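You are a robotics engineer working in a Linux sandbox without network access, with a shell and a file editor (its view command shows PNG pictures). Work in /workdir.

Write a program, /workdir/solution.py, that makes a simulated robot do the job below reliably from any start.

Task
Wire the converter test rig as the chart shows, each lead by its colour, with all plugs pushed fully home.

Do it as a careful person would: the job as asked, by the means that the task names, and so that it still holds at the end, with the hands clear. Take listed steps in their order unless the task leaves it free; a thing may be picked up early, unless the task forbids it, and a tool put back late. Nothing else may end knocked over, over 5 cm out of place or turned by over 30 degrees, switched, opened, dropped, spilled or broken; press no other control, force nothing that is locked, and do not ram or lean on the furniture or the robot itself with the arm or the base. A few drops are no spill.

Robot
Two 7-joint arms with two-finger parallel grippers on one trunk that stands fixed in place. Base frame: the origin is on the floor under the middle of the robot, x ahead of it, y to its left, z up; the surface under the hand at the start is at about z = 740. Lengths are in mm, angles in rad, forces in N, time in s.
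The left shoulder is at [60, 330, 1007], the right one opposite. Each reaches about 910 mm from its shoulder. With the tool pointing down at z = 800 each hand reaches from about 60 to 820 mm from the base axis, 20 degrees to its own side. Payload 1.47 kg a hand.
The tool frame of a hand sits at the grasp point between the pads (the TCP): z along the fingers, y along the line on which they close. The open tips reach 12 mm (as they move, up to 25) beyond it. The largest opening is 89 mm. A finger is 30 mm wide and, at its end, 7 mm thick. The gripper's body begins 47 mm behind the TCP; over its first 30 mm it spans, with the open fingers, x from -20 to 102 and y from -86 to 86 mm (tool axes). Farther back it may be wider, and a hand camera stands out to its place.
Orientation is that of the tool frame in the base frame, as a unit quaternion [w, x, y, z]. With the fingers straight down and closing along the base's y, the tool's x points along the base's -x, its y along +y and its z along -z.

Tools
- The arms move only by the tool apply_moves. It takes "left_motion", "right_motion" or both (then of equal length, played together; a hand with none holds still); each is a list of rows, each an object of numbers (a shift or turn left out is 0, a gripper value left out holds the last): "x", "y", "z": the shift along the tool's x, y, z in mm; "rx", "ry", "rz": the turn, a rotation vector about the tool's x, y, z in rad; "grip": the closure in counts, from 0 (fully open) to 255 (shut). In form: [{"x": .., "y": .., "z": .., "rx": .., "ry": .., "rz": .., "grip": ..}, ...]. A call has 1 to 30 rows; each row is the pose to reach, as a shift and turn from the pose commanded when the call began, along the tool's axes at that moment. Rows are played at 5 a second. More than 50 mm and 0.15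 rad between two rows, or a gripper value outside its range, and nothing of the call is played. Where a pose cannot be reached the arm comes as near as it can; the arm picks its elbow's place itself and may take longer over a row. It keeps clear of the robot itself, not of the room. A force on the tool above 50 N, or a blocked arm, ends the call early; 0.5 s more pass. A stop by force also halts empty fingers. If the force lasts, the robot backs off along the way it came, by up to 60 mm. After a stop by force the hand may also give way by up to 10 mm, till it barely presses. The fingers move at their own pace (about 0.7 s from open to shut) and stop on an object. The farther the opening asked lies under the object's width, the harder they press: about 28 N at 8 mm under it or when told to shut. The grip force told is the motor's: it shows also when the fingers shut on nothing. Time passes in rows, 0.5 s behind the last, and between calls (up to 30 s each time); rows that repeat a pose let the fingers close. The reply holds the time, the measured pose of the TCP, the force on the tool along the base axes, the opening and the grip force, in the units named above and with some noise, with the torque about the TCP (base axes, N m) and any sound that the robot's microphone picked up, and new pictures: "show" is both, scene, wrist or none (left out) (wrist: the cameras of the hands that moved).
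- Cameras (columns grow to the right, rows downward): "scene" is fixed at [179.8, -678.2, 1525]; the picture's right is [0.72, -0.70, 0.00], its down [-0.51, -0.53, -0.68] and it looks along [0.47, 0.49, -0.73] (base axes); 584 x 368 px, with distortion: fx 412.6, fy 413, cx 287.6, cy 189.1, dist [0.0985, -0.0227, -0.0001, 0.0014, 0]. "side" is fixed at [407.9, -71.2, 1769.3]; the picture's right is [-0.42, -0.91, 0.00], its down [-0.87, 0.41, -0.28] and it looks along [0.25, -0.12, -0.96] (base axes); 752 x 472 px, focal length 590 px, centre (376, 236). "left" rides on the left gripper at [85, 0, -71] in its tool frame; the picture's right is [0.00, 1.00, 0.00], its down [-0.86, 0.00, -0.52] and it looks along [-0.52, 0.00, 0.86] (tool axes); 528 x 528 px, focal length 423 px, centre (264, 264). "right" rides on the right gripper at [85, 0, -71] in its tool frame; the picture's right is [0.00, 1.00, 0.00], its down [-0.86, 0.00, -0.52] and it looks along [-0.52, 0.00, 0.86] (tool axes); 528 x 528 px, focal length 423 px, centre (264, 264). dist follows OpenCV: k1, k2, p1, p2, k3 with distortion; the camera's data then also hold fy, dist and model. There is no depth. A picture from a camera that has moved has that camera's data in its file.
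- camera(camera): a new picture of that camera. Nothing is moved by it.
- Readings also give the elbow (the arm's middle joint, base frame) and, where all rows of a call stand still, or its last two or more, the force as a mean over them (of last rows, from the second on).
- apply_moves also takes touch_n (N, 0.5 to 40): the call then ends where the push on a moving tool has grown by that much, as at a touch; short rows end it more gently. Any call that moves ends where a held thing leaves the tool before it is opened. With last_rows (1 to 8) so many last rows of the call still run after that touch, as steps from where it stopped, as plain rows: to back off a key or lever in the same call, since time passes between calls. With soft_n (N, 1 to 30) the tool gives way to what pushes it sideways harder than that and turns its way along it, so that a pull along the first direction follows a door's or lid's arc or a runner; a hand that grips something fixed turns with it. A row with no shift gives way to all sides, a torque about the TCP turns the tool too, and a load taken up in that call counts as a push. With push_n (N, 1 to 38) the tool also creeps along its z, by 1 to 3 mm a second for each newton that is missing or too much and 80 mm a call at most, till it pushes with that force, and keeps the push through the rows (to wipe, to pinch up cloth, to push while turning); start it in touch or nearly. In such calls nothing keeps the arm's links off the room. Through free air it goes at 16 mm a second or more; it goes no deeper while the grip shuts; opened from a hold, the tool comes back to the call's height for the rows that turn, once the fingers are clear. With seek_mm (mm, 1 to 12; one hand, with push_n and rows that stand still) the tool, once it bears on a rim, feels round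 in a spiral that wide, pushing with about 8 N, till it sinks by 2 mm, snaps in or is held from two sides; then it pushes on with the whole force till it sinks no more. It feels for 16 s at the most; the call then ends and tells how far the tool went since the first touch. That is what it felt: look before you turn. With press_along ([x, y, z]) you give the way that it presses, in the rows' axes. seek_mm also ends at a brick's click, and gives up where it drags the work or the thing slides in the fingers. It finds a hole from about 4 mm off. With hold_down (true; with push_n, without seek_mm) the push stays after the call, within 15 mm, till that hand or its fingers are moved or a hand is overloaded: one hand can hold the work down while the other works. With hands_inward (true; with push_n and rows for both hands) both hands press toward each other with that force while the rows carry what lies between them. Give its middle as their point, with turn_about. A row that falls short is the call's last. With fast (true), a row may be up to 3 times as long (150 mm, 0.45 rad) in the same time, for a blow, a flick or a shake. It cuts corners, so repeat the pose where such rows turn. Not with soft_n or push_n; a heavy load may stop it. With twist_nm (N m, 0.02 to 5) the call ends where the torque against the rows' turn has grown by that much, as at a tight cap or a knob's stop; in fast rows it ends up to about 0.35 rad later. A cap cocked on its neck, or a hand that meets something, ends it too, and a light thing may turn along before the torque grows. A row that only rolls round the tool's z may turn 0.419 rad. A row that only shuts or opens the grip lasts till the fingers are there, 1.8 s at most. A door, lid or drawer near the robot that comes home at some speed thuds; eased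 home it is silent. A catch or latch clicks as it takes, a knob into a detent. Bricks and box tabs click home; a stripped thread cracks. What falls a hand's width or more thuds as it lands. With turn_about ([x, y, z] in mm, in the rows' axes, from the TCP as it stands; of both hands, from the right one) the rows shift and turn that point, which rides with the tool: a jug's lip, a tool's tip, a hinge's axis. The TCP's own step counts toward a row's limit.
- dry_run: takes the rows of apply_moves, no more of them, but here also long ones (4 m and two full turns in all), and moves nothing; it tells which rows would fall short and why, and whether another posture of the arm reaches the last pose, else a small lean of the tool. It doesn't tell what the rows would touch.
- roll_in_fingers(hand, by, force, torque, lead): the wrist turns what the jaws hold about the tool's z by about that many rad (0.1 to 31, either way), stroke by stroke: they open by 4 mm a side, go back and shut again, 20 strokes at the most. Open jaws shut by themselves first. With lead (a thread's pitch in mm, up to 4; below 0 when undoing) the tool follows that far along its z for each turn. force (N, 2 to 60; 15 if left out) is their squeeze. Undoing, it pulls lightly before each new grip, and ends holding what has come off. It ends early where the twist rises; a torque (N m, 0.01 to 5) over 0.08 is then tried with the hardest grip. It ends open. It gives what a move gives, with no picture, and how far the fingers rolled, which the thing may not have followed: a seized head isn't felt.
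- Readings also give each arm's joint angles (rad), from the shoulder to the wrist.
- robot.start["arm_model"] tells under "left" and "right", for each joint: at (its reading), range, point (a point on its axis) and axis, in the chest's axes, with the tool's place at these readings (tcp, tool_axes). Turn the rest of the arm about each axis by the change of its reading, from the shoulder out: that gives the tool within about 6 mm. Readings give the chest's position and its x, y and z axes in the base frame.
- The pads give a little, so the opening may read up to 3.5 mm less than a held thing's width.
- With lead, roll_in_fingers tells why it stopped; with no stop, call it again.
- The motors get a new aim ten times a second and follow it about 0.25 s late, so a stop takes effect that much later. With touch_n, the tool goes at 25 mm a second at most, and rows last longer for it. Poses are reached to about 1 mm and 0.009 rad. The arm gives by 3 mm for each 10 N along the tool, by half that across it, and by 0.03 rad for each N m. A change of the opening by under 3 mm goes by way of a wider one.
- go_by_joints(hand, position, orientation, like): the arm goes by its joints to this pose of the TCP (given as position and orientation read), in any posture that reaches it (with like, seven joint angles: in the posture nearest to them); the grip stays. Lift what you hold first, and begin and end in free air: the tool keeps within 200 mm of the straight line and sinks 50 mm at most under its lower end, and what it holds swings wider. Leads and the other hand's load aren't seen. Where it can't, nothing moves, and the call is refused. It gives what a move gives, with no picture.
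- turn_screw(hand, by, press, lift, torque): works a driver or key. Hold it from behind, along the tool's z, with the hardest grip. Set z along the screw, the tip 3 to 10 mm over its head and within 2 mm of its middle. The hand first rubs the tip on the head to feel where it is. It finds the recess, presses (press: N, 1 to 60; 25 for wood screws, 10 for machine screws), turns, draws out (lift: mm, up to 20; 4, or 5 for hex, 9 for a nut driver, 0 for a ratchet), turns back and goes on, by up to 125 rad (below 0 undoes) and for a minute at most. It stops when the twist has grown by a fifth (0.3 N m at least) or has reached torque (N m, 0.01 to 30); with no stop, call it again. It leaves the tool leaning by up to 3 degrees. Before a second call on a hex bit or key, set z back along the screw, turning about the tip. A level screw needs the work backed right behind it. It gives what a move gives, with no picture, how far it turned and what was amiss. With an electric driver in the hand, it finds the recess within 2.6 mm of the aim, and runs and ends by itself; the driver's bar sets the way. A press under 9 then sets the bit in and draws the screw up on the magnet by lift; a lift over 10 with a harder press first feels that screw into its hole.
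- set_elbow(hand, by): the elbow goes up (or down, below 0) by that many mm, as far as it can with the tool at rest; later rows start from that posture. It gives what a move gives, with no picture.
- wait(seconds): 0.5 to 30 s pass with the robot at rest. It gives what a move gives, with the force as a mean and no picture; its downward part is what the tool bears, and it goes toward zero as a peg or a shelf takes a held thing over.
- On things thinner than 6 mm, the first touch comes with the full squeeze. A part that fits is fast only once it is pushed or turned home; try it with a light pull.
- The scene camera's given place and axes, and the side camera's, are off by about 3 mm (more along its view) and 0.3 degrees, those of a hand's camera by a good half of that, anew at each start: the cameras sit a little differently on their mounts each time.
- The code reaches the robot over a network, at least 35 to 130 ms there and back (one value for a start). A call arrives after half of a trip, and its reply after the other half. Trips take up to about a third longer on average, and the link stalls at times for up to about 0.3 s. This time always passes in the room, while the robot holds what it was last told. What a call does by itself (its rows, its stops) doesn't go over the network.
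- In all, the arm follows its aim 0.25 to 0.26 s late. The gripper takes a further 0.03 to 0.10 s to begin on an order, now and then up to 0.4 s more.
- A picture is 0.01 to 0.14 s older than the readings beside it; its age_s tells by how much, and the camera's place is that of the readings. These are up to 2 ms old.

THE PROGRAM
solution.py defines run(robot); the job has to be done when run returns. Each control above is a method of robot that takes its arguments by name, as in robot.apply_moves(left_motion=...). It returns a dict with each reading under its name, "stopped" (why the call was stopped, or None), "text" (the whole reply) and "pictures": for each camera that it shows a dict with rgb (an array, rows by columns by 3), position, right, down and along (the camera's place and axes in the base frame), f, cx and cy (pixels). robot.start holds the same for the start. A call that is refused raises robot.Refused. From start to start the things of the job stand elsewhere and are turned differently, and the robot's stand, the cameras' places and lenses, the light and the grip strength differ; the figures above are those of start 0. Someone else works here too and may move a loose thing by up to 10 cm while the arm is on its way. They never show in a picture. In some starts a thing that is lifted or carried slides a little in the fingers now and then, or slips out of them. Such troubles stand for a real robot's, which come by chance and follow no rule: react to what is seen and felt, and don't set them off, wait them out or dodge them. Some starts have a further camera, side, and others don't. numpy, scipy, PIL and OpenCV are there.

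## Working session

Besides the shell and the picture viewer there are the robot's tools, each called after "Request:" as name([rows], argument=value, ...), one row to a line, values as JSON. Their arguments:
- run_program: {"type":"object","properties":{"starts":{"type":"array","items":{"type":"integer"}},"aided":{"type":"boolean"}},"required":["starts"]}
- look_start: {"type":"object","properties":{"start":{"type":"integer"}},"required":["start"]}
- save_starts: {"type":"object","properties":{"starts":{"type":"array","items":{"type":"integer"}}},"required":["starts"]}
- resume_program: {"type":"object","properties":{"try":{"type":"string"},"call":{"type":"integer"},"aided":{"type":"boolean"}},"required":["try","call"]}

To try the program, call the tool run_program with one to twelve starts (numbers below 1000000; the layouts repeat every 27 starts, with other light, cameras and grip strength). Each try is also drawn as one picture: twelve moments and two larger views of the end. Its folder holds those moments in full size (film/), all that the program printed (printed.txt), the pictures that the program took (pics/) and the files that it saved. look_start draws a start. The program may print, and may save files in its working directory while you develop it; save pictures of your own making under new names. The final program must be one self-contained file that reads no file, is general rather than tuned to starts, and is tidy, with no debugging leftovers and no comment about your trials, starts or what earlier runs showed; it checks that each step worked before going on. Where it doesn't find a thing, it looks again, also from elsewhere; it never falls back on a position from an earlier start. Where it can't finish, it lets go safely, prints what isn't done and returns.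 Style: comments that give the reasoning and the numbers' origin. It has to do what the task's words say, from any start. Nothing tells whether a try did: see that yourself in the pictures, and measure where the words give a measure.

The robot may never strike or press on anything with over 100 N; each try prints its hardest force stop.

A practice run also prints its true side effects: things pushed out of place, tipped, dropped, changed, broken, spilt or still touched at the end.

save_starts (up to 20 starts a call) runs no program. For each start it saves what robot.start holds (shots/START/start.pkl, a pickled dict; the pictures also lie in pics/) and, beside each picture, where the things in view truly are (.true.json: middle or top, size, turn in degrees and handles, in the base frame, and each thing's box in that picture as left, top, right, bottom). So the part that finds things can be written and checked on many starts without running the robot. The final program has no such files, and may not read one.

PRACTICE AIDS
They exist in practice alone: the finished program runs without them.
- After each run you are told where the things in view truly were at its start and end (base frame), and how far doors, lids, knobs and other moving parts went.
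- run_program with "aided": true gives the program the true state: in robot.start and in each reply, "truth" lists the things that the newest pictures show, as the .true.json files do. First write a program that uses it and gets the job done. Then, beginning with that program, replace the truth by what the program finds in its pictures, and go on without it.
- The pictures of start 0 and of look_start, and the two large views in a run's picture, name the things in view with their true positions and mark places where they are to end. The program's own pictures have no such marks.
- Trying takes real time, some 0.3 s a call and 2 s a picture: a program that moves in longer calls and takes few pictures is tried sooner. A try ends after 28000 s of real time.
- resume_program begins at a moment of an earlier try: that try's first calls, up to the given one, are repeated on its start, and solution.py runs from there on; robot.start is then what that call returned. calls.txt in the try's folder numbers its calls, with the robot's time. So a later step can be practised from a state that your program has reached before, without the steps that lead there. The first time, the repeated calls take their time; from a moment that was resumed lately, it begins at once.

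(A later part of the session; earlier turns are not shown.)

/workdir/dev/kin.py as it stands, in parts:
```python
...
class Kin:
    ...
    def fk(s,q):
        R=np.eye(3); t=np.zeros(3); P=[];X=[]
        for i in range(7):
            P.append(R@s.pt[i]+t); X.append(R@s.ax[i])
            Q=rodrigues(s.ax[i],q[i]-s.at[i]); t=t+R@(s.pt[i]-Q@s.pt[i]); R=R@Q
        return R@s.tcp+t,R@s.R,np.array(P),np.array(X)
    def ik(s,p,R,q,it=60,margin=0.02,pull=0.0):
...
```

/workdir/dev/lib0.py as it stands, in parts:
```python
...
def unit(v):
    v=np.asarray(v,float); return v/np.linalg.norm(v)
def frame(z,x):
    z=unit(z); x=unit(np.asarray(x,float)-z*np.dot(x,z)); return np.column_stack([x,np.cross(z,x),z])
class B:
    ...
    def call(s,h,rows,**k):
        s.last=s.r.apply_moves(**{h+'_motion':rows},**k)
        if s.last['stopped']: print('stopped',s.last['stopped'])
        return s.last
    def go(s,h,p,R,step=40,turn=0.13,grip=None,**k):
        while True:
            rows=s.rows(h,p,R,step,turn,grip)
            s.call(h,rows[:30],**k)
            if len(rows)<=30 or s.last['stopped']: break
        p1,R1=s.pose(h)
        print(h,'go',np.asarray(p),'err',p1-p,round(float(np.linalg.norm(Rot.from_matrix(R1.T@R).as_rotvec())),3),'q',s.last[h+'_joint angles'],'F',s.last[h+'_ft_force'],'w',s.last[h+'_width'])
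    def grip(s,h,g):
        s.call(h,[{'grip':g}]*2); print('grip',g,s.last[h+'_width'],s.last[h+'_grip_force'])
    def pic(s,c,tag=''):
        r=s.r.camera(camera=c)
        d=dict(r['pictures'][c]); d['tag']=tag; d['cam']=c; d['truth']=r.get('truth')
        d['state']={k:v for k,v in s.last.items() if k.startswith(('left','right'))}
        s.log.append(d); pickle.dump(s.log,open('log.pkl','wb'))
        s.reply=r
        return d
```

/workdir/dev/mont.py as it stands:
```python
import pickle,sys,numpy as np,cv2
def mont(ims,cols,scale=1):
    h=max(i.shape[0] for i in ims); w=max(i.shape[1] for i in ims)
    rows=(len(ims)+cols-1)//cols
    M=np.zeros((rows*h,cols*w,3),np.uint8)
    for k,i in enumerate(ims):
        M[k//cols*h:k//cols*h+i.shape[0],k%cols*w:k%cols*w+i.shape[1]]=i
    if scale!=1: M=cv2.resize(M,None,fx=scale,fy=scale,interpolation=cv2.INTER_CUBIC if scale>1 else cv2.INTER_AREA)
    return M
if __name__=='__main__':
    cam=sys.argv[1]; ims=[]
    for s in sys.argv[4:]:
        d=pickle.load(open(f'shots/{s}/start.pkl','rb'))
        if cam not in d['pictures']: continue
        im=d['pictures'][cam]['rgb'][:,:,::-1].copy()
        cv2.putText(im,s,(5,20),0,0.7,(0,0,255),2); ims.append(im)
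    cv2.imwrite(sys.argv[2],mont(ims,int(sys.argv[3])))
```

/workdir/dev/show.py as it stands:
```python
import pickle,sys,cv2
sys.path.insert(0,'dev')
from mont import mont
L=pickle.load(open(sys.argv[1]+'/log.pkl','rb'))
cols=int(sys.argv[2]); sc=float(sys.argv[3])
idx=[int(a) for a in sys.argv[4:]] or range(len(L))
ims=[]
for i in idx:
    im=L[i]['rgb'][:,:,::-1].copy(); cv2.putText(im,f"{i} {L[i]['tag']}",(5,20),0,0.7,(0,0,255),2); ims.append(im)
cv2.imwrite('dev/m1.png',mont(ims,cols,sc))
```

View /workdir/dev/m1.png

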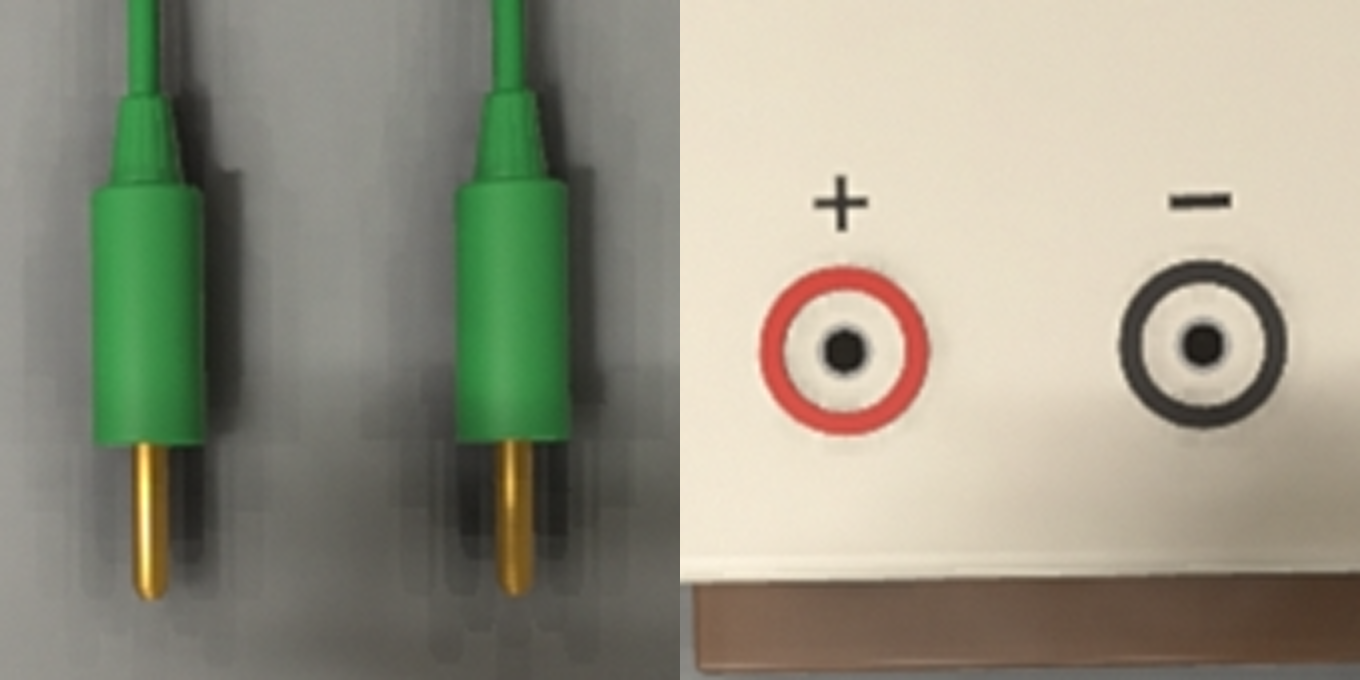

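```bash
cd /workdir; cat > dev/e2.py <<'E'
def run(robot):
    b=B(robot)
    C=np.array([85,0,-71.])
    b.go('left',[450,100,1080],frame([0,0,-1],[0,-1,0]))
    b.go('right',[500,-300,1000],frame([0,0,-1],[0,1,0]))
    b.go('right',[500,-300,1000],frame([0,0,-1],[1,0,0]))
    a=np.radians(31); h=unit([1,-1,0])
    V=frame(np.sin(a)*h+[0,0,-np.cos(a)],h)
    g=unit([1,0.6,0])
    b.go('right',[600,-80,880],frame(g,[0,0,1]))
    b.go('left',np.array([575,-95,1110])-V@C,V)
    for w in (0,128,170,220,255):
        b.grip('right',w); b.pic('left','top%d'%w)
    b.go('right',[600,-80,880],frame(g,[0.6,-1,0]))
    for w in (220,170,0):
        b.grip('right',w); b.pic('left','side%d'%w)
    b.go('left',np.array([520,-130,1200])-V@C,V); b.pic('left','far')
    b.go('left',[450,150,1080],V)
    b.go('right',[530,-330,880],frame([0,0,-1],[1,0,0]))
    for w in (0,128,170,220):
        b.grip('right',w)
        b.go('right',[540,-340,785],frame([0,0,-1],[1,0,0]))
        r=b.call('right',[{'z':2.0*i} for i in range(1,20)],touch_n=3); print(r['right_position'],r['right_ft_force'],r['time_s'])
        b.go('right',[540,-340,785],frame([0,0,-1],[1,0,0]))
    for i in range(4):
        r=robot.wait(seconds=0.5); print(r['right_position'],r['right_orientation'],r['right_ft_force'])
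    for i in range(4):
        r=b.call('right',[{'x':1.0}]); print(r['right_position'],r['right_orientation'],r['right_ft_force'])
    for i in range(4):
        r=b.call('right',[{'x':-1.0}]); print(r['right_position'],r['right_orientation'],r['right_ft_force'])
    for i in range(4):
        r=b.call('right',[{'y':1.0}]); print(r['right_position'],r['right_orientation'],r['right_ft_force'])
E
cat dev/lib0.py dev/e2.py > solution.py
cat > dev/reach.py <<'E'
import sys; sys.path.insert(0,'dev')
from kin import *; from lib0 import frame,unit
import pickle
st=pickle.load(open('shots/0/start.pkl','rb'))
K={h:Kin(st,h) for h in ('left','right')}
Q0={'right':[0.4,0.3,-0.3,2.0,0,1.0,0.2],'left':[0.4,0.3,0.2,2.0,0,1.0,0.6]}
for h in K: print(h,K[h].fk(Q0[h])[:2])
plugs={'red':[(-80,240,180),(-80,280,180)],'bla':[(-100,325,180),(-100,365,180)],'yel':[(-120,110,90),(-80,110,90)],'gre':[(-80,-240,180),(-80,-280,180)],'blu':[(-80,-325,180),(-80,-365,180)]}
socks={'S+':(25,169,62),'S-':(25,129,62),'A':(25,72,52),'COM':(25,32,52),'IN+':(80,-26,46),'IN-':(25,-26,46),'OUT+':(80,-76,46),'OUT-':(25,-76,46),'L1':(25,-134,42),'L2':(25,-174,42)}
for bx,by,ba in [(660,-203,0),(585,-287,7),(697,-289,-3),(690,-128,2),(590,-130,-6)]:
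    print('board',bx,by,ba); Rb=Rot.from_euler('z',ba,degrees=True).as_matrix(); o=np.array([bx,by,748])
    for n,l in plugs.items():
        for x,y,a in l:
            P=o+Rb@[x,y,6]; d=Rb@[np.cos(np.radians(a)),np.sin(np.radians(a)),0]; s=''
            for h in K:
                s+='  '+h+':'
                for al in (0,10,20,30,40):
                    A=np.radians(al); R=frame(d*np.sin(A)+[0,0,-np.cos(A)],-d)
                    q,e=K[h].ik(P-19*R[:,2]+[0,0,0],R,Q0[h]); s+=' %d'%al if e<2e-3 else ' -'
            print('  ',n,s)
    for n,(x,y,z) in socks.items():
        P=o+Rb@[x,y,z+18]; s=''
        for h in K:
            s+='  '+h+':'
            for g in (60,70,80):
                ok=[]
                for yaw in range(-60,61,15):
                    G=np.radians(g); d=Rb@[np.cos(np.radians(yaw)),np.sin(np.radians(yaw)),0]; R=frame(d*np.sin(G)+[0,0,-np.cos(G)],[0,0,1])
                    q0=np.array(Q0[h]); q0[5]=-0.8
                    q,e=K[h].ik(P-19*R[:,2],R,q0)
                    if e<2e-3: ok.append(yaw)
                s+=' g%d[%s]'%(g,'%d..%d'%(ok[0],ok[-1]) if ok else '')
        print('  ',n,s)
E
python3 dev/reach.py
```

```text
left (array([453.82,  54.23, 848.24]), array([[ 0.99,  0.  , -0.16],
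       [ 0.01, -1.  ,  0.04],
       [-0.16, -0.04, -0.99]]))
right (array([ 539.99, -289.35,  852.  ]), array([[ 0.99, -0.09, -0.13],
       [-0.1 , -0.99, -0.1 ],
       [-0.12,  0.11, -0.99]]))
board 660 -203 0
   red   left: 0 10 20 30 -  right: 0 10 20 - -
   red   left: 0 10 20 30 -  right: 0 10 - - -
   bla   left: 0 10 20 30 40  right: 0 10 - - -
   bla   left: 0 10 20 30 40  right: 0 - - - -
   yel   left: 0 10 20 - -  right: 0 10 20 30 40
   yel   left: 0 10 - - -  right: 0 10 20 30 40
   gre   left: - - - - -  right: 0 10 20 30 40
   gre   left: - - - - -  right: 0 10 20 30 40
   blu   left: - - - - -  right: 0 10 20 30 -
   blu   left: - - - - -  right: 0 10 20 30 -
   S+   left: g60[-60..0] g70[-60..15] g80[-60..0]  right: g60[-15..60] g70[-15..60] g80[-15..60]
   S-   left: g60[-60..0] g70[-60..0] g80[-60..0]  right: g60[-30..60] g70[-30..60] g80[-30..60]
   A   left: g60[-60..-15] g70[-60..-15] g80[-60..-15]  right: g60[-30..60] g70[-30..60] g80[-30..60]
   COM   left: g60[-60..-15] g70[-60..-15] g80[-60..-15]  right: g60[-45..60] g70[-45..60] g80[-45..60]
   IN+   left: g60[-60..-15] g70[-60..-15] g80[-60..-15]  right: g60[-30..60] g70[-30..60] g80[-30..45]
   IN-   left: g60[-60..-15] g70[-60..-30] g80[-60..-30]  right: g60[-45..60] g70[-45..60] g80[-45..60]
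   OUT+   left: g60[] g70[] g80[]  right: g60[-45..45] g70[-45..45] g80[-45..45]
   OUT-   left: g60[-60..-15] g70[-60..-15] g80[-60..-30]  right: g60[-60..60] g70[-45..60] g80[-45..60]
   L1   left: g60[] g70[] g80[]  right: g60[-60..60] g70[-60..60] g80[-60..60]
   L2   left: g60[] g70[] g80[]  right: g60[-60..60] g70[-60..60] g80[-60..45]
board 585 -287 7
   red   left: 0 10 20 30 40  right: 0 10 20 30 40
   red   left: 0 10 20 30 40  right: 0 10 20 30 40
   bla   left: 0 10 20 30 40  right: 0 10 20 30 40
   bla   left: 0 10 20 30 40  right: 0 10 20 30 40
   yel   left: 0 10 - - -  right: 0 10 20 30 40
   yel   left: 0 10 - - -  right: 0 10 20 30 40
   gre   left: - - - - -  right: 0 10 20 30 40
   gre   left: - - - - -  right: 0 10 20 30 40
   blu   left: - - - - -  right: 0 10 20 30 40
   blu   left: - - - - -  right: 0 10 20 30 -
   S+   left: g60[-60..0] g70[-60..0] g80[-60..0]  right: g60[-60..60] g70[-60..60] g80[-45..60]
   S-   left: g60[-60..-15] g70[-60..-15] g80[-60..-15]  right: g60[-60..60] g70[-60..60] g80[-60..60]
   A   left: g60[-60..-30] g70[-60..-30] g80[-60..-30]  right: g60[-60..60] g70[-60..60] g80[-60..60]
   COM   left: g60[-60..-30] g70[-60..-30] g80[-60..-30]  right: g60[-60..60] g70[-60..60] g80[-60..60]
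   IN+   left: g60[-60..-30] g70[-60..-30] g80[-60..-30]  right: g60[-60..60] g70[-60..60] g80[-60..60]
   IN-   left: g60[-60..-45] g70[-60..-45] g80[-60..-45]  right: g60[-60..60] g70[-60..60] g80[-60..60]
   OUT+   left: g60[] g70[] g80[]  right: g60[-60..45] g70[-60..45] g80[-60..45]
   OUT-   left: g60[-60..-30] g70[-60..-30] g80[-60..-30]  right: g60[-60..60] g70[-60..60] g80[-60..60]
   L1   left: g60[] g70[] g80[]  right: g60[-60..60] g70[-60..45] g80[-60..45]
   L2   left: g60[] g70[] g80[]  right: g60[-60..45] g70[-60..45] g80[-60..45]
board 697 -289 -3
   red   left: 0 10 - - -  right: 0 10 20 - -
   red   left: 0 10 - - -  right: 0 10 - - -
   bla   left: 0 10 20 - -  right: 0 10 - - -
   bla   left: 0 10 20 - -  right: 0 - - - -
   yel   left: - - - - -  right: 0 10 20 30 40
   yel   left: - - - - -  right: 0 10 20 30 40
   gre   left: - - - - -  right: 0 10 20 30 -
   gre   left: - - - - -  right: 0 10 20 - -
   blu   left: - - - - -  right: 0 10 20 - -
   blu   left: - - - - -  right: 0 10 20 - -
   S+   left: g60[-45..-15] g70[-45..-15] g80[-45..-15]  right: g60[-15..60] g70[-15..60] g80[-15..60]
   S-   left: g60[-45..-15] g70[-45..-15] g80[-45..-15]  right: g60[-30..60] g70[-30..60] g80[-30..60]
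   A   left: g60[-60..-15] g70[-60..-15] g80[-45..-15]  right: g60[-30..60] g70[-30..60] g80[-30..60]
   COM   left: g60[-60..-15] g70[-60..-15] g80[-60..-15]  right: g60[-45..60] g70[-45..60] g80[-45..60]
   IN+   left: g60[] g70[] g80[]  right: g60[-30..45] g70[-30..45] g80[-30..45]
   IN-   left: g60[] g70[] g80[]  right: g60[-45..60] g70[-45..60] g80[-45..60]
   OUT+   left: g60[] g70[] g80[]  right: g60[-45..45] g70[-45..45] g80[-45..45]
   OUT-   left: g60[] g70[] g80[]  right: g60[-45..45] g70[-45..45] g80[-45..45]
   L1   left: g60[] g70[] g80[]  right: g60[-60..45] g70[-60..45] g80[-60..45]
   L2   left: g60[] g70[] g80[]  right: g60[-60..45] g70[-60..45] g80[-60..45]
board 690 -128 2
   red   left: 0 10 20 30 -  right: 0 - - - -
   red   left: 0 10 20 30 -  right: 0 - - - -
   bla   left: 0 10 20 30 40  right: - - - - -
   bla   left: 0 10 20 30 40  right: - - - - -
   yel   left: 0 10 20 30 -  right: 0 10 20 30 40
   yel   left: 0 10 20 - -  right: 0 10 20 30 40
   gre   left: - - - - -  right: 0 10 20 30 -
   gre   left: - - - - -  right: 0 10 20 30 -
   blu   left: - - - - -  right: 0 10 20 30 -
   blu   left: - - - - -  right: 0 10 20 30 -
   S+   left: g60[-60..15] g70[-60..15] g80[-60..15]  right: g60[0..60] g70[0..60] g80[0..60]
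   S-   left: g60[-60..0] g70[-60..15] g80[-60..15]  right: g60[-15..60] g70[-15..60] g80[-15..60]
   A   left: g60[-60..0] g70[-60..0] g80[-60..0]  right: g60[-15..60] g70[-15..60] g80[-15..60]
   COM   left: g60[-60..-15] g70[-60..-15] g80[-60..-15]  right: g60[-30..60] g70[-30..60] g80[-30..60]
   IN+   left: g60[-45..-15] g70[-60..-15] g80[-45..-15]  right: g60[-15..45] g70[-30..45] g80[-15..45]
   IN-   left: g60[-45..-15] g70[-60..-15] g80[-60..-15]  right: g60[-30..60] g70[-30..60] g80[-30..60]
   OUT+   left: g60[-60..-15] g70[-60..-15] g80[-60..-15]  right: g60[-30..45] g70[-30..45] g80[-30..45]
   OUT-   left: g60[-60..-15] g70[-60..-30] g80[-45..-30]  right: g60[-45..60] g70[-45..60] g80[-45..60]
   L1   left: g60[-60..-15] g70[-60..-15] g80[-60..-15]  right: g60[-45..60] g70[-45..60] g80[-45..45]
   L2   left: g60[] g70[] g80[]  right: g60[-45..45] g70[-45..45] g80[-45..45]
board 590 -130 -6
   red   left: 0 10 20 30 40  right: 0 10 20 - -
   red   left: 0 10 20 30 40  right: 0 10 - - -
   bla   left: 0 10 20 30 40  right: 0 - - - -
   bla   left: 0 10 20 30 40  right: - - - - -
   yel   left: 0 10 20 30 40  right: 0 10 20 30 40
   yel   left: 0 10 20 30 40  right: 0 10 20 30 40
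   gre   left: - - - - -  right: 0 10 20 30 40
   gre   left: - - - - -  right: 0 10 20 30 40
   blu   left: - - - - -  right: 0 10 20 30 40
   blu   left: - - - - -  right: 0 10 20 30 40
   S+   left: g60[-60..30] g70[-60..30] g80[-60..30]  right: g60[-15..60] g70[-15..60] g80[0..60]
   S-   left: g60[-60..30] g70[-60..30] g80[-60..30]  right: g60[-15..60] g70[-15..60] g80[-15..60]
   A   left: g60[-60..15] g70[-60..15] g80[-60..15]  right: g60[-30..60] g70[-30..60] g80[-30..60]
   COM   left: g60[-60..15] g70[-60..15] g80[-60..15]  right: g60[-30..60] g70[-30..60] g80[-30..60]
   IN+   left: g60[-60..-15] g70[-60..-15] g80[-60..-15]  right: g60[-30..60] g70[-30..60] g80[-30..60]
   IN-   left: g60[-60..0] g70[-60..0] g80[-60..0]  right: g60[-45..60] g70[-45..60] g80[-45..60]
   OUT+   left: g60[-45..-15] g70[-60..-15] g80[-60..-15]  right: g60[-45..60] g70[-45..60] g80[-45..60]
   OUT-   left: g60[-60..-15] g70[-60..-15] g80[-60..-15]  right: g60[-60..60] g70[-60..60] g80[-45..60]
   L1   left: g60[-60..-30] g70[-60..-15] g80[-60..-15]  right: g60[-60..60] g70[-60..60] g80[-60..60]
   L2   left: g60[-60..-30] g70[-60..-30] g80[-60..-30]  right: g60[-60..60] g70[-60..60] g80[-60..60]
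```

Request:
run_program(starts=[0])

```text
start 0: the program ran to its end; ended at 69 s after 58 calls; force stops 0; side effects: none; picture: runs/004_start0/film.png
truly, at the start (base frame, mm): red patch lead middle [672.0, 57.0, 751.0]; red banana plug middle [579.0, 36.0, 754.0], turned -93.0 degrees; red banana plug middle [578.0, 76.0, 754.0], turned 91.0 degrees; yellow patch lead middle [560.0, -188.0, 751.0]; yellow banana plug middle [539.0, -95.0, 754.0], turned 177.0 degrees; yellow banana plug middle [579.0, -95.0, 754.0], turned 4.0 degrees; black patch lead middle [671.0, 142.0, 750.0]; black banana plug middle [558.0, 121.0, 754.0], turned -90.0 degrees; black banana plug middle [558.0, 161.0, 754.0], turned 91.0 degrees; green patch lead middle [677.0, -463.0, 751.0]; green banana plug middle [583.0, -484.0, 754.0], turned -96.0 degrees; green banana plug middle [583.0, -444.0, 754.0], turned 96.0 degrees; blue patch lead middle [683.0, -548.0, 751.0]; blue banana plug middle [584.0, -569.0, 754.0], turned -91.0 degrees; blue banana plug middle [584.0, -529.0, 754.0], turned -90.0 degrees; test rig kit board middle [660.0, -203.0, 744.0], turned -89.0 degrees
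truly, at the end (base frame, mm): red patch lead middle [672.0, 57.0, 751.0]; red banana plug middle [579.0, 36.0, 754.0], turned -93.0 degrees; red banana plug middle [578.0, 76.0, 754.0], turned 91.0 degrees; yellow patch lead middle [560.0, -188.0, 751.0]; yellow banana plug middle [539.0, -95.0, 754.0], turned 176.0 degrees; yellow banana plug middle [579.0, -95.0, 754.0], turned 3.0 degrees; black patch lead middle [671.0, 142.0, 750.0]; black banana plug middle [558.0, 121.0, 754.0], turned -90.0 degrees; black banana plug middle [558.0, 161.0, 754.0], turned 91.0 degrees; green patch lead middle [677.0, -463.0, 751.0]; green banana plug middle [583.0, -484.0, 754.0], turned -96.0 degrees; green banana plug middle [583.0, -444.0, 754.0], turned 95.0 degrees; blue patch lead middle [683.0, -548.0, 751.0]; blue banana plug middle [584.0, -569.0, 754.0], turned -91.0 degrees; blue banana plug middle [584.0, -529.0, 754.0], turned -90.0 degrees; test rig kit board middle [660.0, -203.0, 744.0], turned -89.0 degrees
59, -0.62, 0.742, 0.424] F [0.6, -0.1, 0.0] w 44.8
stopped stopped in row 9 (right hand): the force on the tool changed by as much as was asked; the commanded pose now lies on the row's line, as far along as the tool got
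[540.7, -338.4, 771.6] [-1.0, 0.0, 0.1] 45.7
right go [ 540 -340  785] err [-0.2 -1.2 -0.3] 0.008 q [2.238, -0.524, -2.241, 2.168, -0.635, 0.735, 0.426] F [-0.7, -0.2, -0.8] w 44.8
grip 170 29.8 0.1
right go [ 540 -340  785] err [-0.1  0.2  0. ] 0.007 q [2.236, -0.529, -2.236, 2.162, -0.628, 0.744, 0.421] F [-0.1, 0.5, -0.1] w 29.8
stopped stopped in row 8 (right hand): the force on the tool changed by as much as was asked; the commanded pose now lies on the row's line, as far along as the tool got
[539.1, -339.9, 773.0] [-1.1, 0.1, -0.6] 50.5
right go [ 540 -340  785] err [ 0.   0.  -0.9] 0.006 q [2.229, -0.529, -2.232, 2.171, -0.642, 0.728, 0.428] F [0.0, 0.5, 0.2] w 29.8
grip 220 11.7 0.0
right go [ 540 -340  785] err [ 0.   0.3 -0.1] 0.006 q [2.231, -0.534, -2.229, 2.161, -0.635, 0.749, 0.422] F [0.0, 0.1, -0.6] w 11.7
stopped stopped in row 8 (right hand): the force on the tool changed by as much as was asked; the commanded pose now lies on the row's line, as far along as the tool got
[540.7, -340.1, 773.4] [-0.9, 1.4, 0.4] 55.3
right go [ 540 -340  785] err [-0.1 -1.7 -0.8] 0.009 q [2.22, -0.532, -2.227, 2.169, -0.644, 0.733, 0.435] F [-0.5, 0.5, -0.4] w 11.7
[539.8, -340.6, 784.1] [0.001, 1.0, -0.002, 0.002] [-1.1, 0.5, -0.7]
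[539.8, -340.6, 784.1] [0.001, 1.0, -0.002, 0.002] [-0.2, 0.2, 0.2]
[539.8, -340.6, 784.1] [0.001, 1.0, -0.002, 0.002] [0.8, -0.1, -0.3]
[539.8, -340.6, 784.1] [0.001, 1.0, -0.002, 0.002] [-0.4, 0.2, 0.2]
[541.0, -340.2, 784.1] [0.001, 1.0, -0.002, 0.002] [-0.5, -0.8, 0.2]
[542.6, -340.5, 785.3] [0.001, 1.0, -0.002, 0.002] [0.1, -0.3, 0.0]
[542.6, -340.2, 784.1] [0.001, 1.0, -0.002, 0.002] [0.1, -0.3, 0.2]
[544.2, -340.3, 784.1] [0.001, 1.0, -0.002, 0.002] [0.1, -0.2, -0.7]
[542.4, -340.5, 785.1] [0.001, 1.0, -0.003, 0.002] [0.3, -0.1, 0.3]
[542.4, -340.3, 784.9] [0.001, 1.0, -0.002, 0.002] [-1.0, -0.5, 0.5]
[540.9, -340.3, 785.2] [0.001, 1.0, -0.003, 0.002] [0.5, -0.3, 0.2]
[540.5, -339.4, 785.1] [0.001, 1.0, -0.003, 0.002] [-0.8, 0.2, -0.4]
[540.3, -341.2, 785.0] [0.001, 1.0, -0.002, 0.002] [0.3, 0.0, 0.0]
[539.6, -342.2, 784.9] [0.001, 1.0, -0.002, 0.002] [0.2, -0.1, -0.4]
[540.0, -343.9, 784.2] [0.001, 1.0, -0.002, 0.002] [-0.8, 0.1, -0.5]
[539.9, -343.7, 784.2] [0.001, 1.0, -0.002, 0.002] [-0.3, 0.0, 0.3]
```

```bash
cd /workdir; head -32 runs/004_start0/printed.txt | cut -c1-200; python3 dev/show.py runs/004_start0 3 1 0 2 3 5 7 8
```

```text
left go [ 450  100 1080] err [ 0.4  0.5 -0.3] 0.007 q [0.356, -0.094, 0.166, 1.822, 0.019, 1.408, -1.051] F [-0.5, 0.3, -0.7] w 88.6
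right go [ 500 -300 1000] err [0.9 0.3 1.6] 0.003 q [1.065, -0.197, -0.929, 2.063, -0.173, 1.203, -1.361] F [-0.1, 0.1, 0.6] w 88.7
right go [ 500 -300 1000] err [-0.5  0.2 -1.9] 0.004 q [0.888, -0.164, -0.773, 2.077, -0.126, 1.185, 0.173] F [-0.4, 0.0, 0.5] w 88.7
right go [600 -80 880] err [-2.  -0.4  2.1] 0.005 q [2.786, -1.157, -2.358, 2.265, -0.396, -1.374, -0.695] F [-0.3, -0.3, 0.2] w 88.7
left go [ 549.34  -69.34 1005.36] err [-1.94 -0.16 -0.66] 0.008 q [0.471, 0.188, 0.216, 1.918, 0.03, 0.511, -0.133] F [0.2, 0.2, 0.7] w 88.6
grip 0 88.7 0.0
grip 128 44.4 0.1
grip 170 29.6 0.1
grip 220 12.4 0.0
grip 255 0.1 22.9
right go [600 -80 880] err [ 1.   1.7 -0.8] 0.007 q [2.44, -1.702, -1.941, 2.316, -0.436, -1.141, 0.199] F [0.1, -0.5, -0.7] w 0.1
grip 220 12.0 0.0
grip 170 30.0 0.0
grip 0 89.1 0.0
left go [ 494.34 -104.34 1095.36] err [ 1.16  2.34 -1.26] 0.004 q [0.538, 0.066, 0.253, 1.813, -0.03, 0.723, 0.016] F [-0.3, -0.5, 0.2] w 88.6
left go [ 450  150 1080] err [ 0.1 -1.9 -0.1] 0.007 q [0.431, -0.532, -0.072, 2.402, 0.258, 0.791, -0.562] F [0.4, 0.4, 0.2] w 88.6
right go [ 530 -330  880] err [ 0.3 -0.7  0.5] 0.004 q [2.032, -0.265, -1.99, 2.161, -0.307, 0.897, 0.225] F [-0.1, 0.4, -0.3] w 89.1
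grip 0 89.1 0.0
right go [ 540 -340  785] err [ 0.5  1.9 -2.2] 0.004 q [2.264, -0.517, -2.265, 2.171, -0.618, 0.717, 0.419] F [-0.9, -0.2, -0.6] w 89.1
stopped stopped in row 14 (right hand): the force on the tool changed by as much as was asked; the commanded pose now lies on the row's line, as far along as the tool got
[540.5, -340.1, 760.3] [-0.4, 0.2, 0.0] 40.6
right go [ 540 -340  785] err [-1.4 -1.1  0.1] 0.005 q [2.236, -0.513, -2.244, 2.178, -0.623, 0.723, 0.417] F [0.1, -0.3, 0.4] w 89.1
grip 128 44.8 0.1
right go [ 540 -340  785] err [ 0.6 -0.3 -0.4] 0.011 q [2.248, -0.525, -2.248, 2.159, -0.62, 0.742, 0.424] F [0.6, -0.1, 0.0] w 44.8
stopped stopped in row 9 (right hand): the force on the tool changed by as much as was asked; the commanded pose now lies on the row's line, as far along as the tool got
[540.7, -338.4, 771.6] [-1.0, 0.0, 0.1] 45.7
right go [ 540 -340  785] err [-0.2 -1.2 -0.3] 0.008 q [2.238, -0.524, -2.241, 2.168, -0.635, 0.735, 0.426] F [-0.7, -0.2, -0.8] w 44.8
grip 170 29.8 0.1
right go [ 540 -340  785] err [-0.1  0.2  0. ] 0.007 q [2.236, -0.529, -2.236, 2.162, -0.628, 0.744, 0.421] F [-0.1, 0.5, -0.1] w 29.8
stopped stopped in row 8 (right hand): the force on the tool changed by as much as was asked; the commanded pose now lies on the row's line, as far along as the tool got
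[539.1, -339.9, 773.0] [-1.1, 0.1, -0.6] 50.5
right go [ 540 -340  785] err [ 0.   0.  -0.9] 0.006 q [2.229, -0.529, -2.232, 2.171, -0.642, 0.728, 0.428] F [0.0, 0.5, 0.2] w 29.8
```

View /workdir/dev/m1.png

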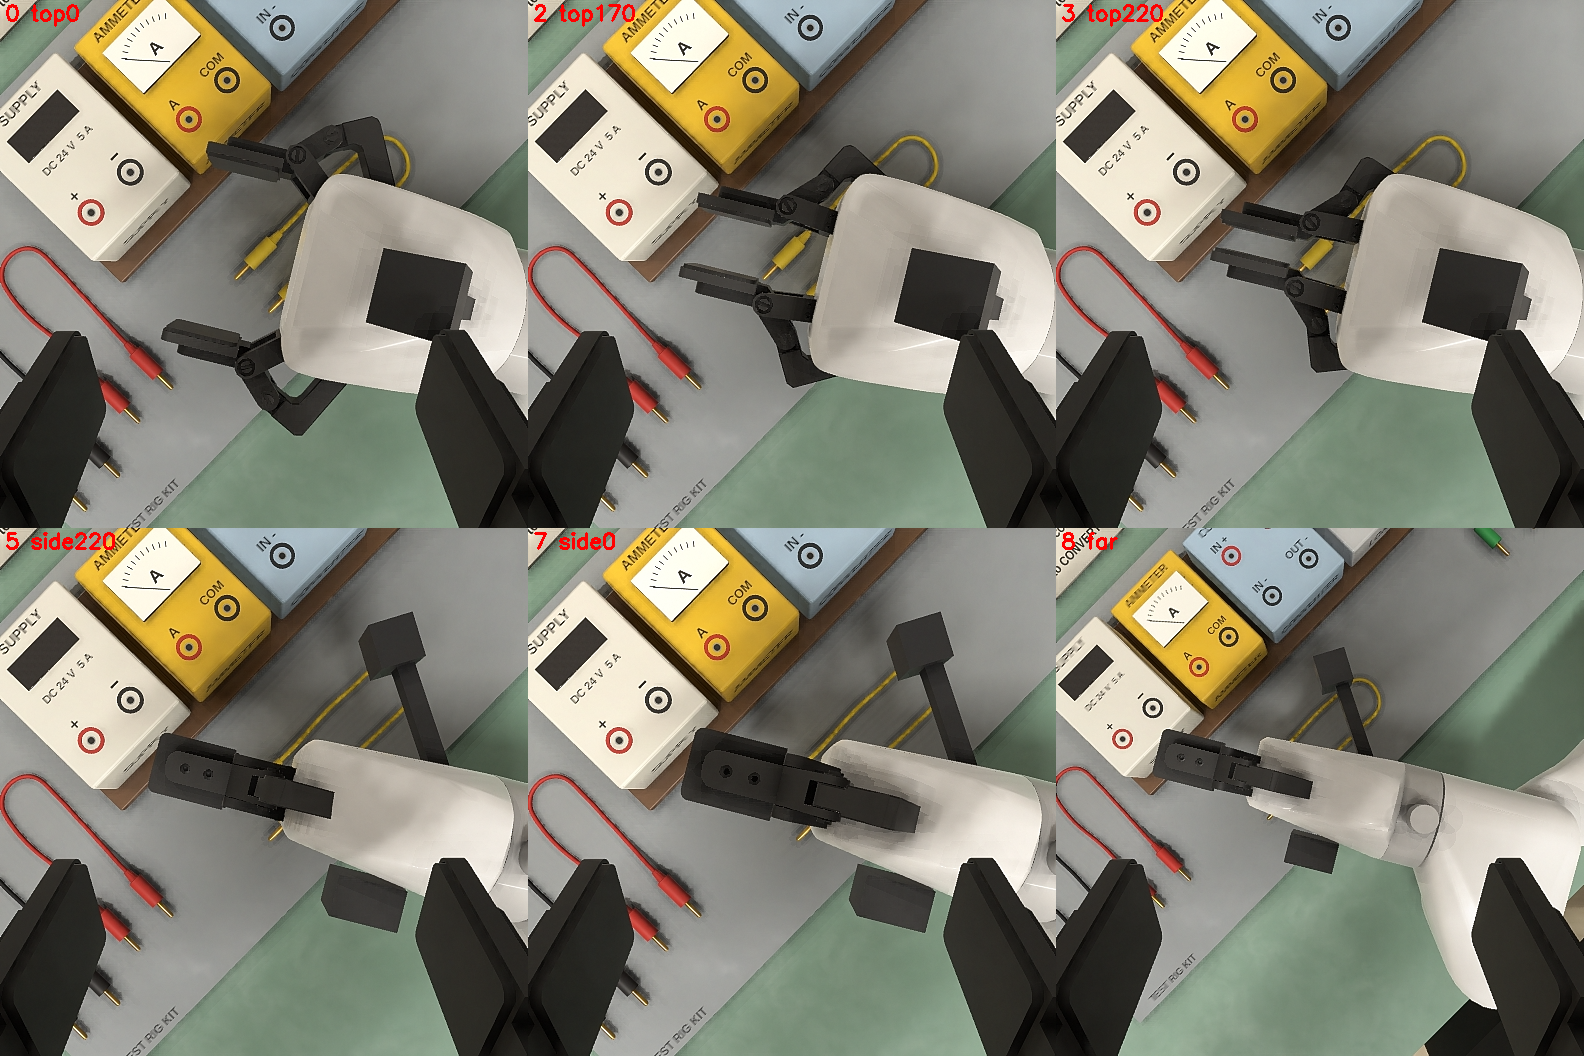

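```bash
cd /workdir; cat > dev/ortho.py <<'E'
import pickle,numpy as np,cv2
from scipy.spatial.transform import Rotation as Rot
L=pickle.load(open('runs/004_start0/log.pkl','rb'))
def ortho(d,ax,off,zr=(-150,40),r=(-70,110),k=4):
    q=d['state']['right_orientation'];T=Rot.from_quat([*q[1:],q[0]]).as_matrix();p=np.array(d['state']['right_position'])
    zz,aa=np.meshgrid(np.arange(zr[0],zr[1],1/k),np.arange(r[1],r[0],-1/k))
    X=np.zeros(zz.shape+(3,));X[...,2]=zz;X[...,ax]=aa;X[...,1-ax]=off
    W=X@T.T+p-d['position'];w=W@d['along']
    im=cv2.remap(d['rgb'][:,:,::-1],(W@d['right']/w*d['f']+d['cx']-.5).astype('f'),(W@d['down']/w*d['f']+d['cy']-.5).astype('f'),cv2.INTER_CUBIC)
    im=(255*(im/255)**0.55).astype('uint8')
    for z in range(zr[0],zr[1],10):
        cv2.line(im,((z-zr[0])*k,0),((z-zr[0])*k,im.shape[0]),(255,0,0) if z%50==0 else (255,200,100),1)
        if z%20==0: cv2.putText(im,str(z),((z-zr[0])*k,12),0,.45,(0,0,255),1)
    for a in range(r[0],r[1],10):
        cv2.line(im,(0,(r[1]-a)*k),(im.shape[1],(r[1]-a)*k),(255,0,0) if a%50==0 else (255,200,100),1); cv2.putText(im,str(a),(0,(r[1]-a)*k),0,.45,(0,0,255),1)
    print(T.T@(d['position']-p))
    return im
cv2.imwrite('dev/m1.png',np.hstack([ortho(L[5],0,-10),ortho(L[2],1,10,r=(-90,90))]))
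E
python3 dev/ortho.py
```

```text
[ 6.76458641e-02 -2.30000384e+02 -3.27346740e+01]
[ 2.26500000e+02 -1.40377657e-01 -2.96518177e+01]
```

View /workdir/dev/m1.png

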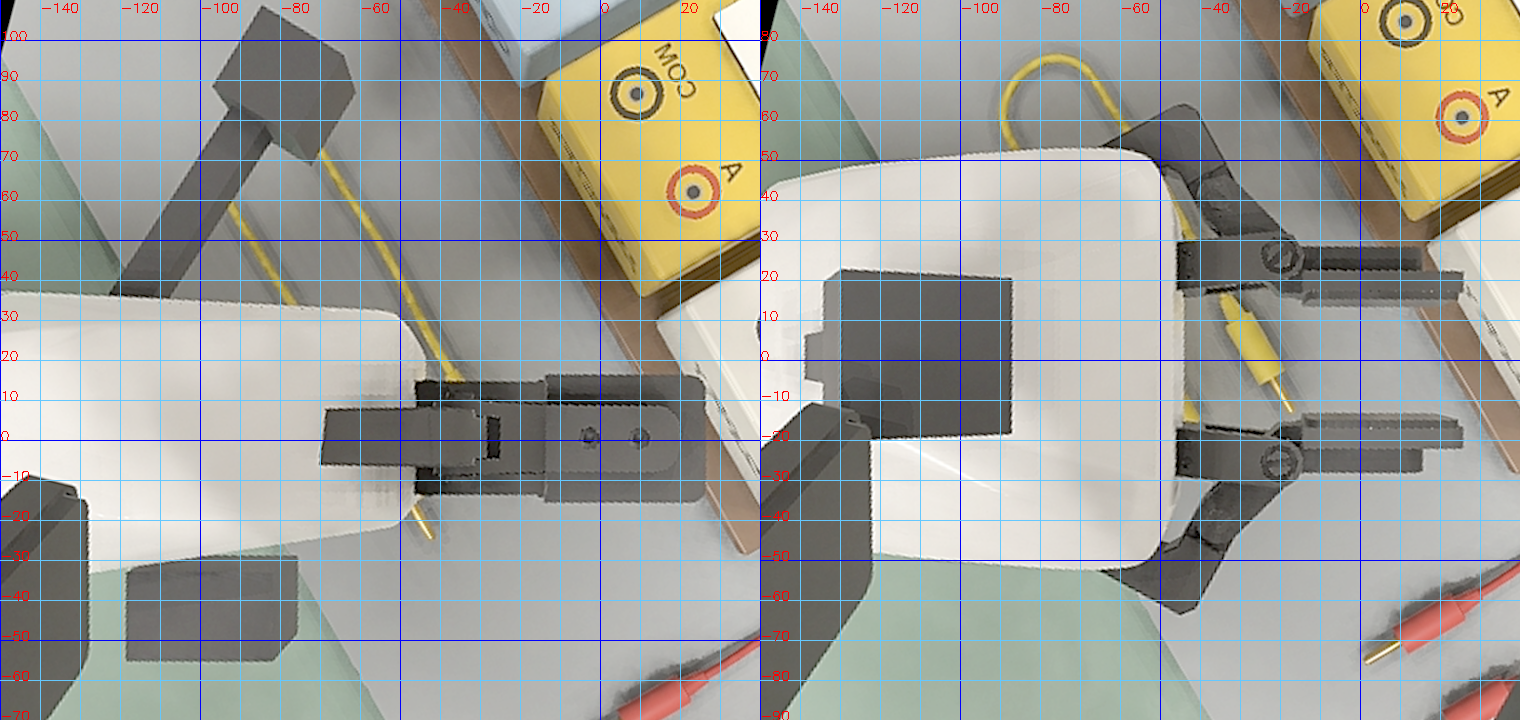

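```bash
cd /workdir; python3 - <<'E'
import pickle
for s in range(0,40,3):
    d=pickle.load(open(f'shots/{s}/start.pkl','rb'))
    print(s,d['left_orientation'],d['left_joint angles'],d['right_orientation'],d['right_joint angles'],d['pictures']['left']['f'],d['pictures']['right']['f'],d['pictures']['left']['rgb'].shape,'dist' in d['pictures']['left'],d['chest position'])
E
cat > dev/lib1.py <<'E'
import numpy as np, cv2, pickle
from scipy.spatial.transform import Rotation as Rot
np.set_printoptions(precision=2,suppress=True,linewidth=160)
rad=np.radians
CAM=np.array([85,0,-70.5])
def unit(v):
    v=np.asarray(v,float); return v/np.linalg.norm(v)
def att(yaw,tilt):
    return (Rot.from_euler('z',yaw,degrees=True)*Rot.from_euler('y',-tilt,degrees=True)).as_matrix()@np.diag([1.,-1,-1])
class Arm:
    def __init__(s,b,h):
        s.b=b;s.h=h;s.p,s.R=s.meas()
    def meas(s):
        q=s.b.last[s.h+'_orientation']
        return np.array(s.b.last[s.h+'_position'],float),Rot.from_quat([q[1],q[2],q[3],q[0]]).as_matrix()
    def get(s,k): return s.b.last[s.h+'_'+k]
    def call(s,rows,**k):
        r=s.b.last=s.b.r.apply_moves(**{s.h+'_motion':rows},**k)
        l=rows[-1]; p=s.p+s.R@[l.get(a,0) for a in 'xyz']; R=s.R@Rot.from_rotvec([l.get(a,0) for a in ('rx','ry','rz')]).as_matrix()
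        pm,Rm=s.meas(); w=Rot.from_matrix(R.T@Rm).as_rotvec()
        if r['stopped'] or 'push_n' in k or np.linalg.norm(pm-p)>4 or np.linalg.norm(w)>0.03:
            s.p,s.R=pm,Rm
        else:
            s.p=p+0.25*(pm-p); s.R=R@Rot.from_rotvec(0.25*w).as_matrix()
        if r['stopped']: print('   stopped:',r['stopped'][:200])
        return r
    def go(s,*way,step=40,turn=0.13,grip=None,**k):
        poses=[];p0,R0=s.p,s.R
        for p,R in way:
            p=np.asarray(p,float); w=Rot.from_matrix(R0.T@R).as_rotvec()
            n=int(max(1,np.ceil(np.linalg.norm(p-p0)/step),np.ceil(np.linalg.norm(w)/turn)))
            poses+=[(p0+(p-p0)*i/n,R0@Rot.from_rotvec(w*i/n).as_matrix()) for i in range(1,n+1)]
            p0,R0=p,R
        for i in range(0,len(poses),30):
            rows=[dict(zip(('x','y','z','rx','ry','rz'),map(float,np.r_[s.R.T@(p-s.p),Rot.from_matrix(s.R.T@R).as_rotvec()]))) for p,R in poses[i:i+30]]
            if grip is not None:
                for r in rows:r['grip']=grip
            r=s.call(rows,**k)
            if r['stopped']:break
        p1,R1=s.meas()
        print(s.h,'go',p0,'err',p1-p0,round(float(np.linalg.norm(Rot.from_matrix(R1.T@R0).as_rotvec())),3),'q',np.array(s.get('joint angles')),'F',s.get('ft_force'),'w',s.get('width'))
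        return r
    def grip(s,g):
        s.call([{'grip':g}]*2); print('grip',g,s.get('width'),s.get('grip_force'),s.get('ft_force'))
class B:
    def __init__(s,robot):
        s.r=robot; s.last=robot.start; s.log=[]; s.left=Arm(s,'left'); s.right=Arm(s,'right')
    def pic(s,c,tag=''):
        r=s.r.camera(camera=c)
        d=dict(r['pictures'][c]); d['tag']=tag; d['cam']=c; d['truth']=r.get('truth')
        d['state']={k:v for k,v in s.last.items() if k.startswith(('left','right'))}
        s.log.append(d); pickle.dump(s.log,open('log.pkl','wb'))
        return d
def plugs(d,col):
    return [(t['centre'],t.get('yaw'),t.get('tilt')) for t in d['truth'] if t['name']==col+' banana plug']
SOCK={'S+':[682.72,-34.12,810],'S-':[683.27,-74.21,810],'A':[683.71,-131.25,800],'COM':[684.26,-171.29,800],'IN+':[739.94,-228.6,794],'IN-':[684.83,-229.28,794],'OUT+':[740.49,-278.66,794],'OUT-':[685.27,-279.34,794],'L1':[685.93,-337.46,790],'L2':[686.08,-377.3,790]}
E
cat > dev/e3.py <<'E'
def pick(b,a,c,yaw,al,col):
    # c plug centre; yaw = direction of the cable side
    R=att(yaw,-al); d=-att(yaw,0)[:,0]; A=rad(al)
    sh=11*np.cos(A)+21.3*np.sin(A)+4+2.5
    low=11*np.sin(A)+21.3*np.cos(A)+4
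    p=np.array(c,float)+d*(10.5-sh); p[2]=748+low
    a.go((p+[0,0,70],R),grip=175); b.pic(a.h,'pre')
    a.go((p+[0,0,8],R)); b.pic(a.h,'low')
    a.go((p+[0,0,-6],R),step=2,touch_n=3)
    print('touch',a.meas()[0]-p)
    a.go((a.p+[0,0,0.8],a.R))
    a.grip(255); b.pic(a.h,'grip')
    pm,Rm=a.meas(); tip=Rm.T@(np.array(c)+d*27.5-pm); ax=Rm.T@d
    print('tip',tip,ax)
    a.go((a.p+[0,0,100],R),step=20); print(plugs(b.pic(a.h,'lift'),col))
    return tip,ax
def insert(b,a,tip,ax,S,yaw,al,col,off=(0,0,0)):
    R=att(yaw,90-al); S=np.array(S,float)
    a.go((S+[0,0,45]-R@tip,R),step=20,turn=0.1); d=b.pic(a.h,'over'); print(plugs(d,col),a.meas()[0]+a.meas()[1]@(tip-27.5*ax))
    a.go((S+off+[0,0,6]-R@tip,R),step=20); d=b.pic(a.h,'near'); b.pic('side','near')
    r=a.go((S+off+[0,0,-10]-R@tip,R),step=2,touch_n=3);print('tip at',a.meas()[0]+a.meas()[1]@tip-S); d=b.pic(a.h,'touch')
    r=a.call([{}]*3,push_n=20,seek_mm=5,press_along=[float(v) for v in ax]); print(r['text']);print('tip at',a.meas()[0]+a.meas()[1]@tip-S)
    d=b.pic(a.h,'seek'); print(plugs(d,col))
    a.grip(185); d=b.pic(a.h,'open'); print(plugs(d,col))
    a.go((a.p-a.R[:,2]*50,a.R),(a.p-a.R[:,2]*50+[0,0,80],a.R),step=20); d=b.pic(a.h,'back'); print(plugs(d,col)); b.pic('side','back')
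def run(robot):
    b=B(robot); a=b.right
    b.left.go(([400,200,1050],b.left.R))
    a.go(([500,-200,1000],att(90,0)),([520,-150,950],att(0,0)),([520,-130,900],att(-89.4,-20)))
    tip,ax=pick(b,a,[579,-95,754],-89.4,20,'yellow')
    insert(b,a,tip,ax,SOCK['IN+'],0,20,'yellow')
    a.go(([520,-130,920],att(0,31))); d=b.pic('right','look'); print(plugs(d,'yellow'),[t for t in d['truth'] if 'yellow patch' in t['name']])
E
cat dev/lib1.py dev/e3.py > solution.py
```

```text
0 [0.0, 0.0, 1.0, 0.0] [0.426, 0.054, 0.192, 1.929, -0.012, 1.159, -2.52] [0.001, 0.001, 1.0, 0.0] [1.311, -0.724, -0.693, 2.047, -0.442, 1.681, -2.438] 422.6 422.6 (528, 528, 3) False [-0.2, 0.1, 1007.0]
3 [0.0, 0.0, 1.0, 0.0] [0.538, 0.194, 0.199, 1.646, -0.04, 1.307, -2.398] [0.0, 0.001, 1.0, 0.0] [-1.408, -0.433, 0.908, 2.08, 0.344, 1.353, 2.515] 422.6 422.6 (528, 528, 3) False [0.0, -0.1, 1007.0]
6 [0.0, 0.0, 1.0, 0.0] [0.646, -0.14, 0.068, 1.904, 0.01, 1.377, -2.429] [0.0, 0.0, 1.0, 0.0] [-1.051, -0.658, 0.777, 2.211, 0.447, 1.447, 2.691] 422.6 422.6 (528, 528, 3) False [-0.1, -0.1, 1007.2]
9 [0.0, 0.0, 1.0, 0.0] [0.421, 0.11, 0.258, 1.691, -0.03, 1.344, -2.457] [0.0, 0.0, 1.0, 0.0] [-1.047, -0.639, 0.67, 2.11, 0.379, 1.559, 2.656] 422.6 422.6 (528, 528, 3) False [0.1, 0.1, 1007.0]
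12 [0.0, 0.0, 1.0, 0.0] [0.902, -0.325, -0.243, 2.039, -0.079, 1.419, -2.459] [0.0, 0.0, 1.0, 0.001] [1.292, -0.909, -0.663, 2.149, -0.517, 1.756, -2.402] 422.6 422.6 (528, 528, 3) False [0.0, 0.1, 1007.1]
15 [0.0, 0.0, 1.0, 0.0] [0.571, -0.157, 0.129, 1.977, 0.021, 1.321, -2.449] [0.0, 0.0, 1.0, 0.0] [-1.154, -0.262, 0.175, 2.178, 0.047, 1.222, 2.14] 422.6 422.6 (528, 528, 3) False [0.1, -0.2, 1006.9]
18 [0.0, 0.0, 1.0, 0.0] [0.185, 0.326, 0.483, 1.452, -0.152, 1.4, -2.47] [0.0, 0.0, 1.0, 0.0] [-1.054, -0.52, 0.71, 2.103, 0.332, 1.454, 2.69] 422.6 422.6 (528, 528, 3) False [-0.0, 0.0, 1007.1]
21 [0.0, 0.0, 1.0, 0.0] [0.482, 0.01, 0.117, 1.834, -0.002, 1.297, -2.545] [0.0, 0.0, 1.0, 0.0] [1.286, -0.78, -0.689, 2.115, -0.466, 1.667, -2.433] 422.6 422.6 (528, 528, 3) False [0.1, 0.1, 1007.2]
24 [0.0, 0.0, 1.0, 0.0] [0.541, 0.202, 0.206, 1.623, -0.042, 1.319, -2.389] [0.001, 0.0, 1.0, 0.001] [-1.07, -0.747, 0.532, 2.161, 0.356, 1.648, 2.51] 422.6 422.6 (528, 528, 3) False [-0.1, 0.0, 1006.7]
27 [0.001, 0.001, 1.0, -0.001] [0.63, -0.171, 0.065, 1.937, 0.012, 1.374, -2.45] [0.0, 0.001, 1.0, 0.0] [1.178, -0.426, -0.986, 2.042, -0.36, 1.358, -2.826] 422.6 422.6 (528, 528, 3) False [-0.1, 0.0, 1007.0]
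30 [0.0, 0.0, 1.0, 0.0] [0.541, 0.143, 0.159, 1.66, -0.023, 1.34, -2.438] [0.0, 0.0, 1.0, 0.0] [-1.077, -0.663, 0.63, 2.19, 0.372, 1.518, 2.567] 422.6 422.6 (528, 528, 3) False [0.0, -0.0, 1007.0]
33 [0.0, 0.0, 1.0, 0.0] [0.564, 0.143, 0.133, 1.688, -0.019, 1.312, -2.443] [0.0, 0.001, 1.0, 0.0] [-1.299, -0.33, 0.92, 2.119, 0.276, 1.239, 2.642] 422.6 422.6 (528, 528, 3) False [0.2, 0.1, 1007.1]
36 [0.0, 0.0, 1.0, 0.0] [0.578, -0.188, 0.098, 1.915, 0.019, 1.415, -2.47] [0.0, 0.0, 1.0, 0.0] [-0.997, -0.586, 0.686, 2.201, 0.363, 1.426, 2.688] 422.6 422.6 (528, 528, 3) False [-0.0, -0.0, 1006.9]
39 [0.0, 0.0, 1.0, 0.0] [0.815, -0.227, -0.133, 1.922, -0.03, 1.445, -2.45] [0.001, 0.001, 1.0, 0.0] [1.787, -0.524, -1.485, 1.787, -0.529, 1.424, -2.742] 422.6 422.6 (528, 528, 3) False [-0.1, 0.1, 1007.1]
```

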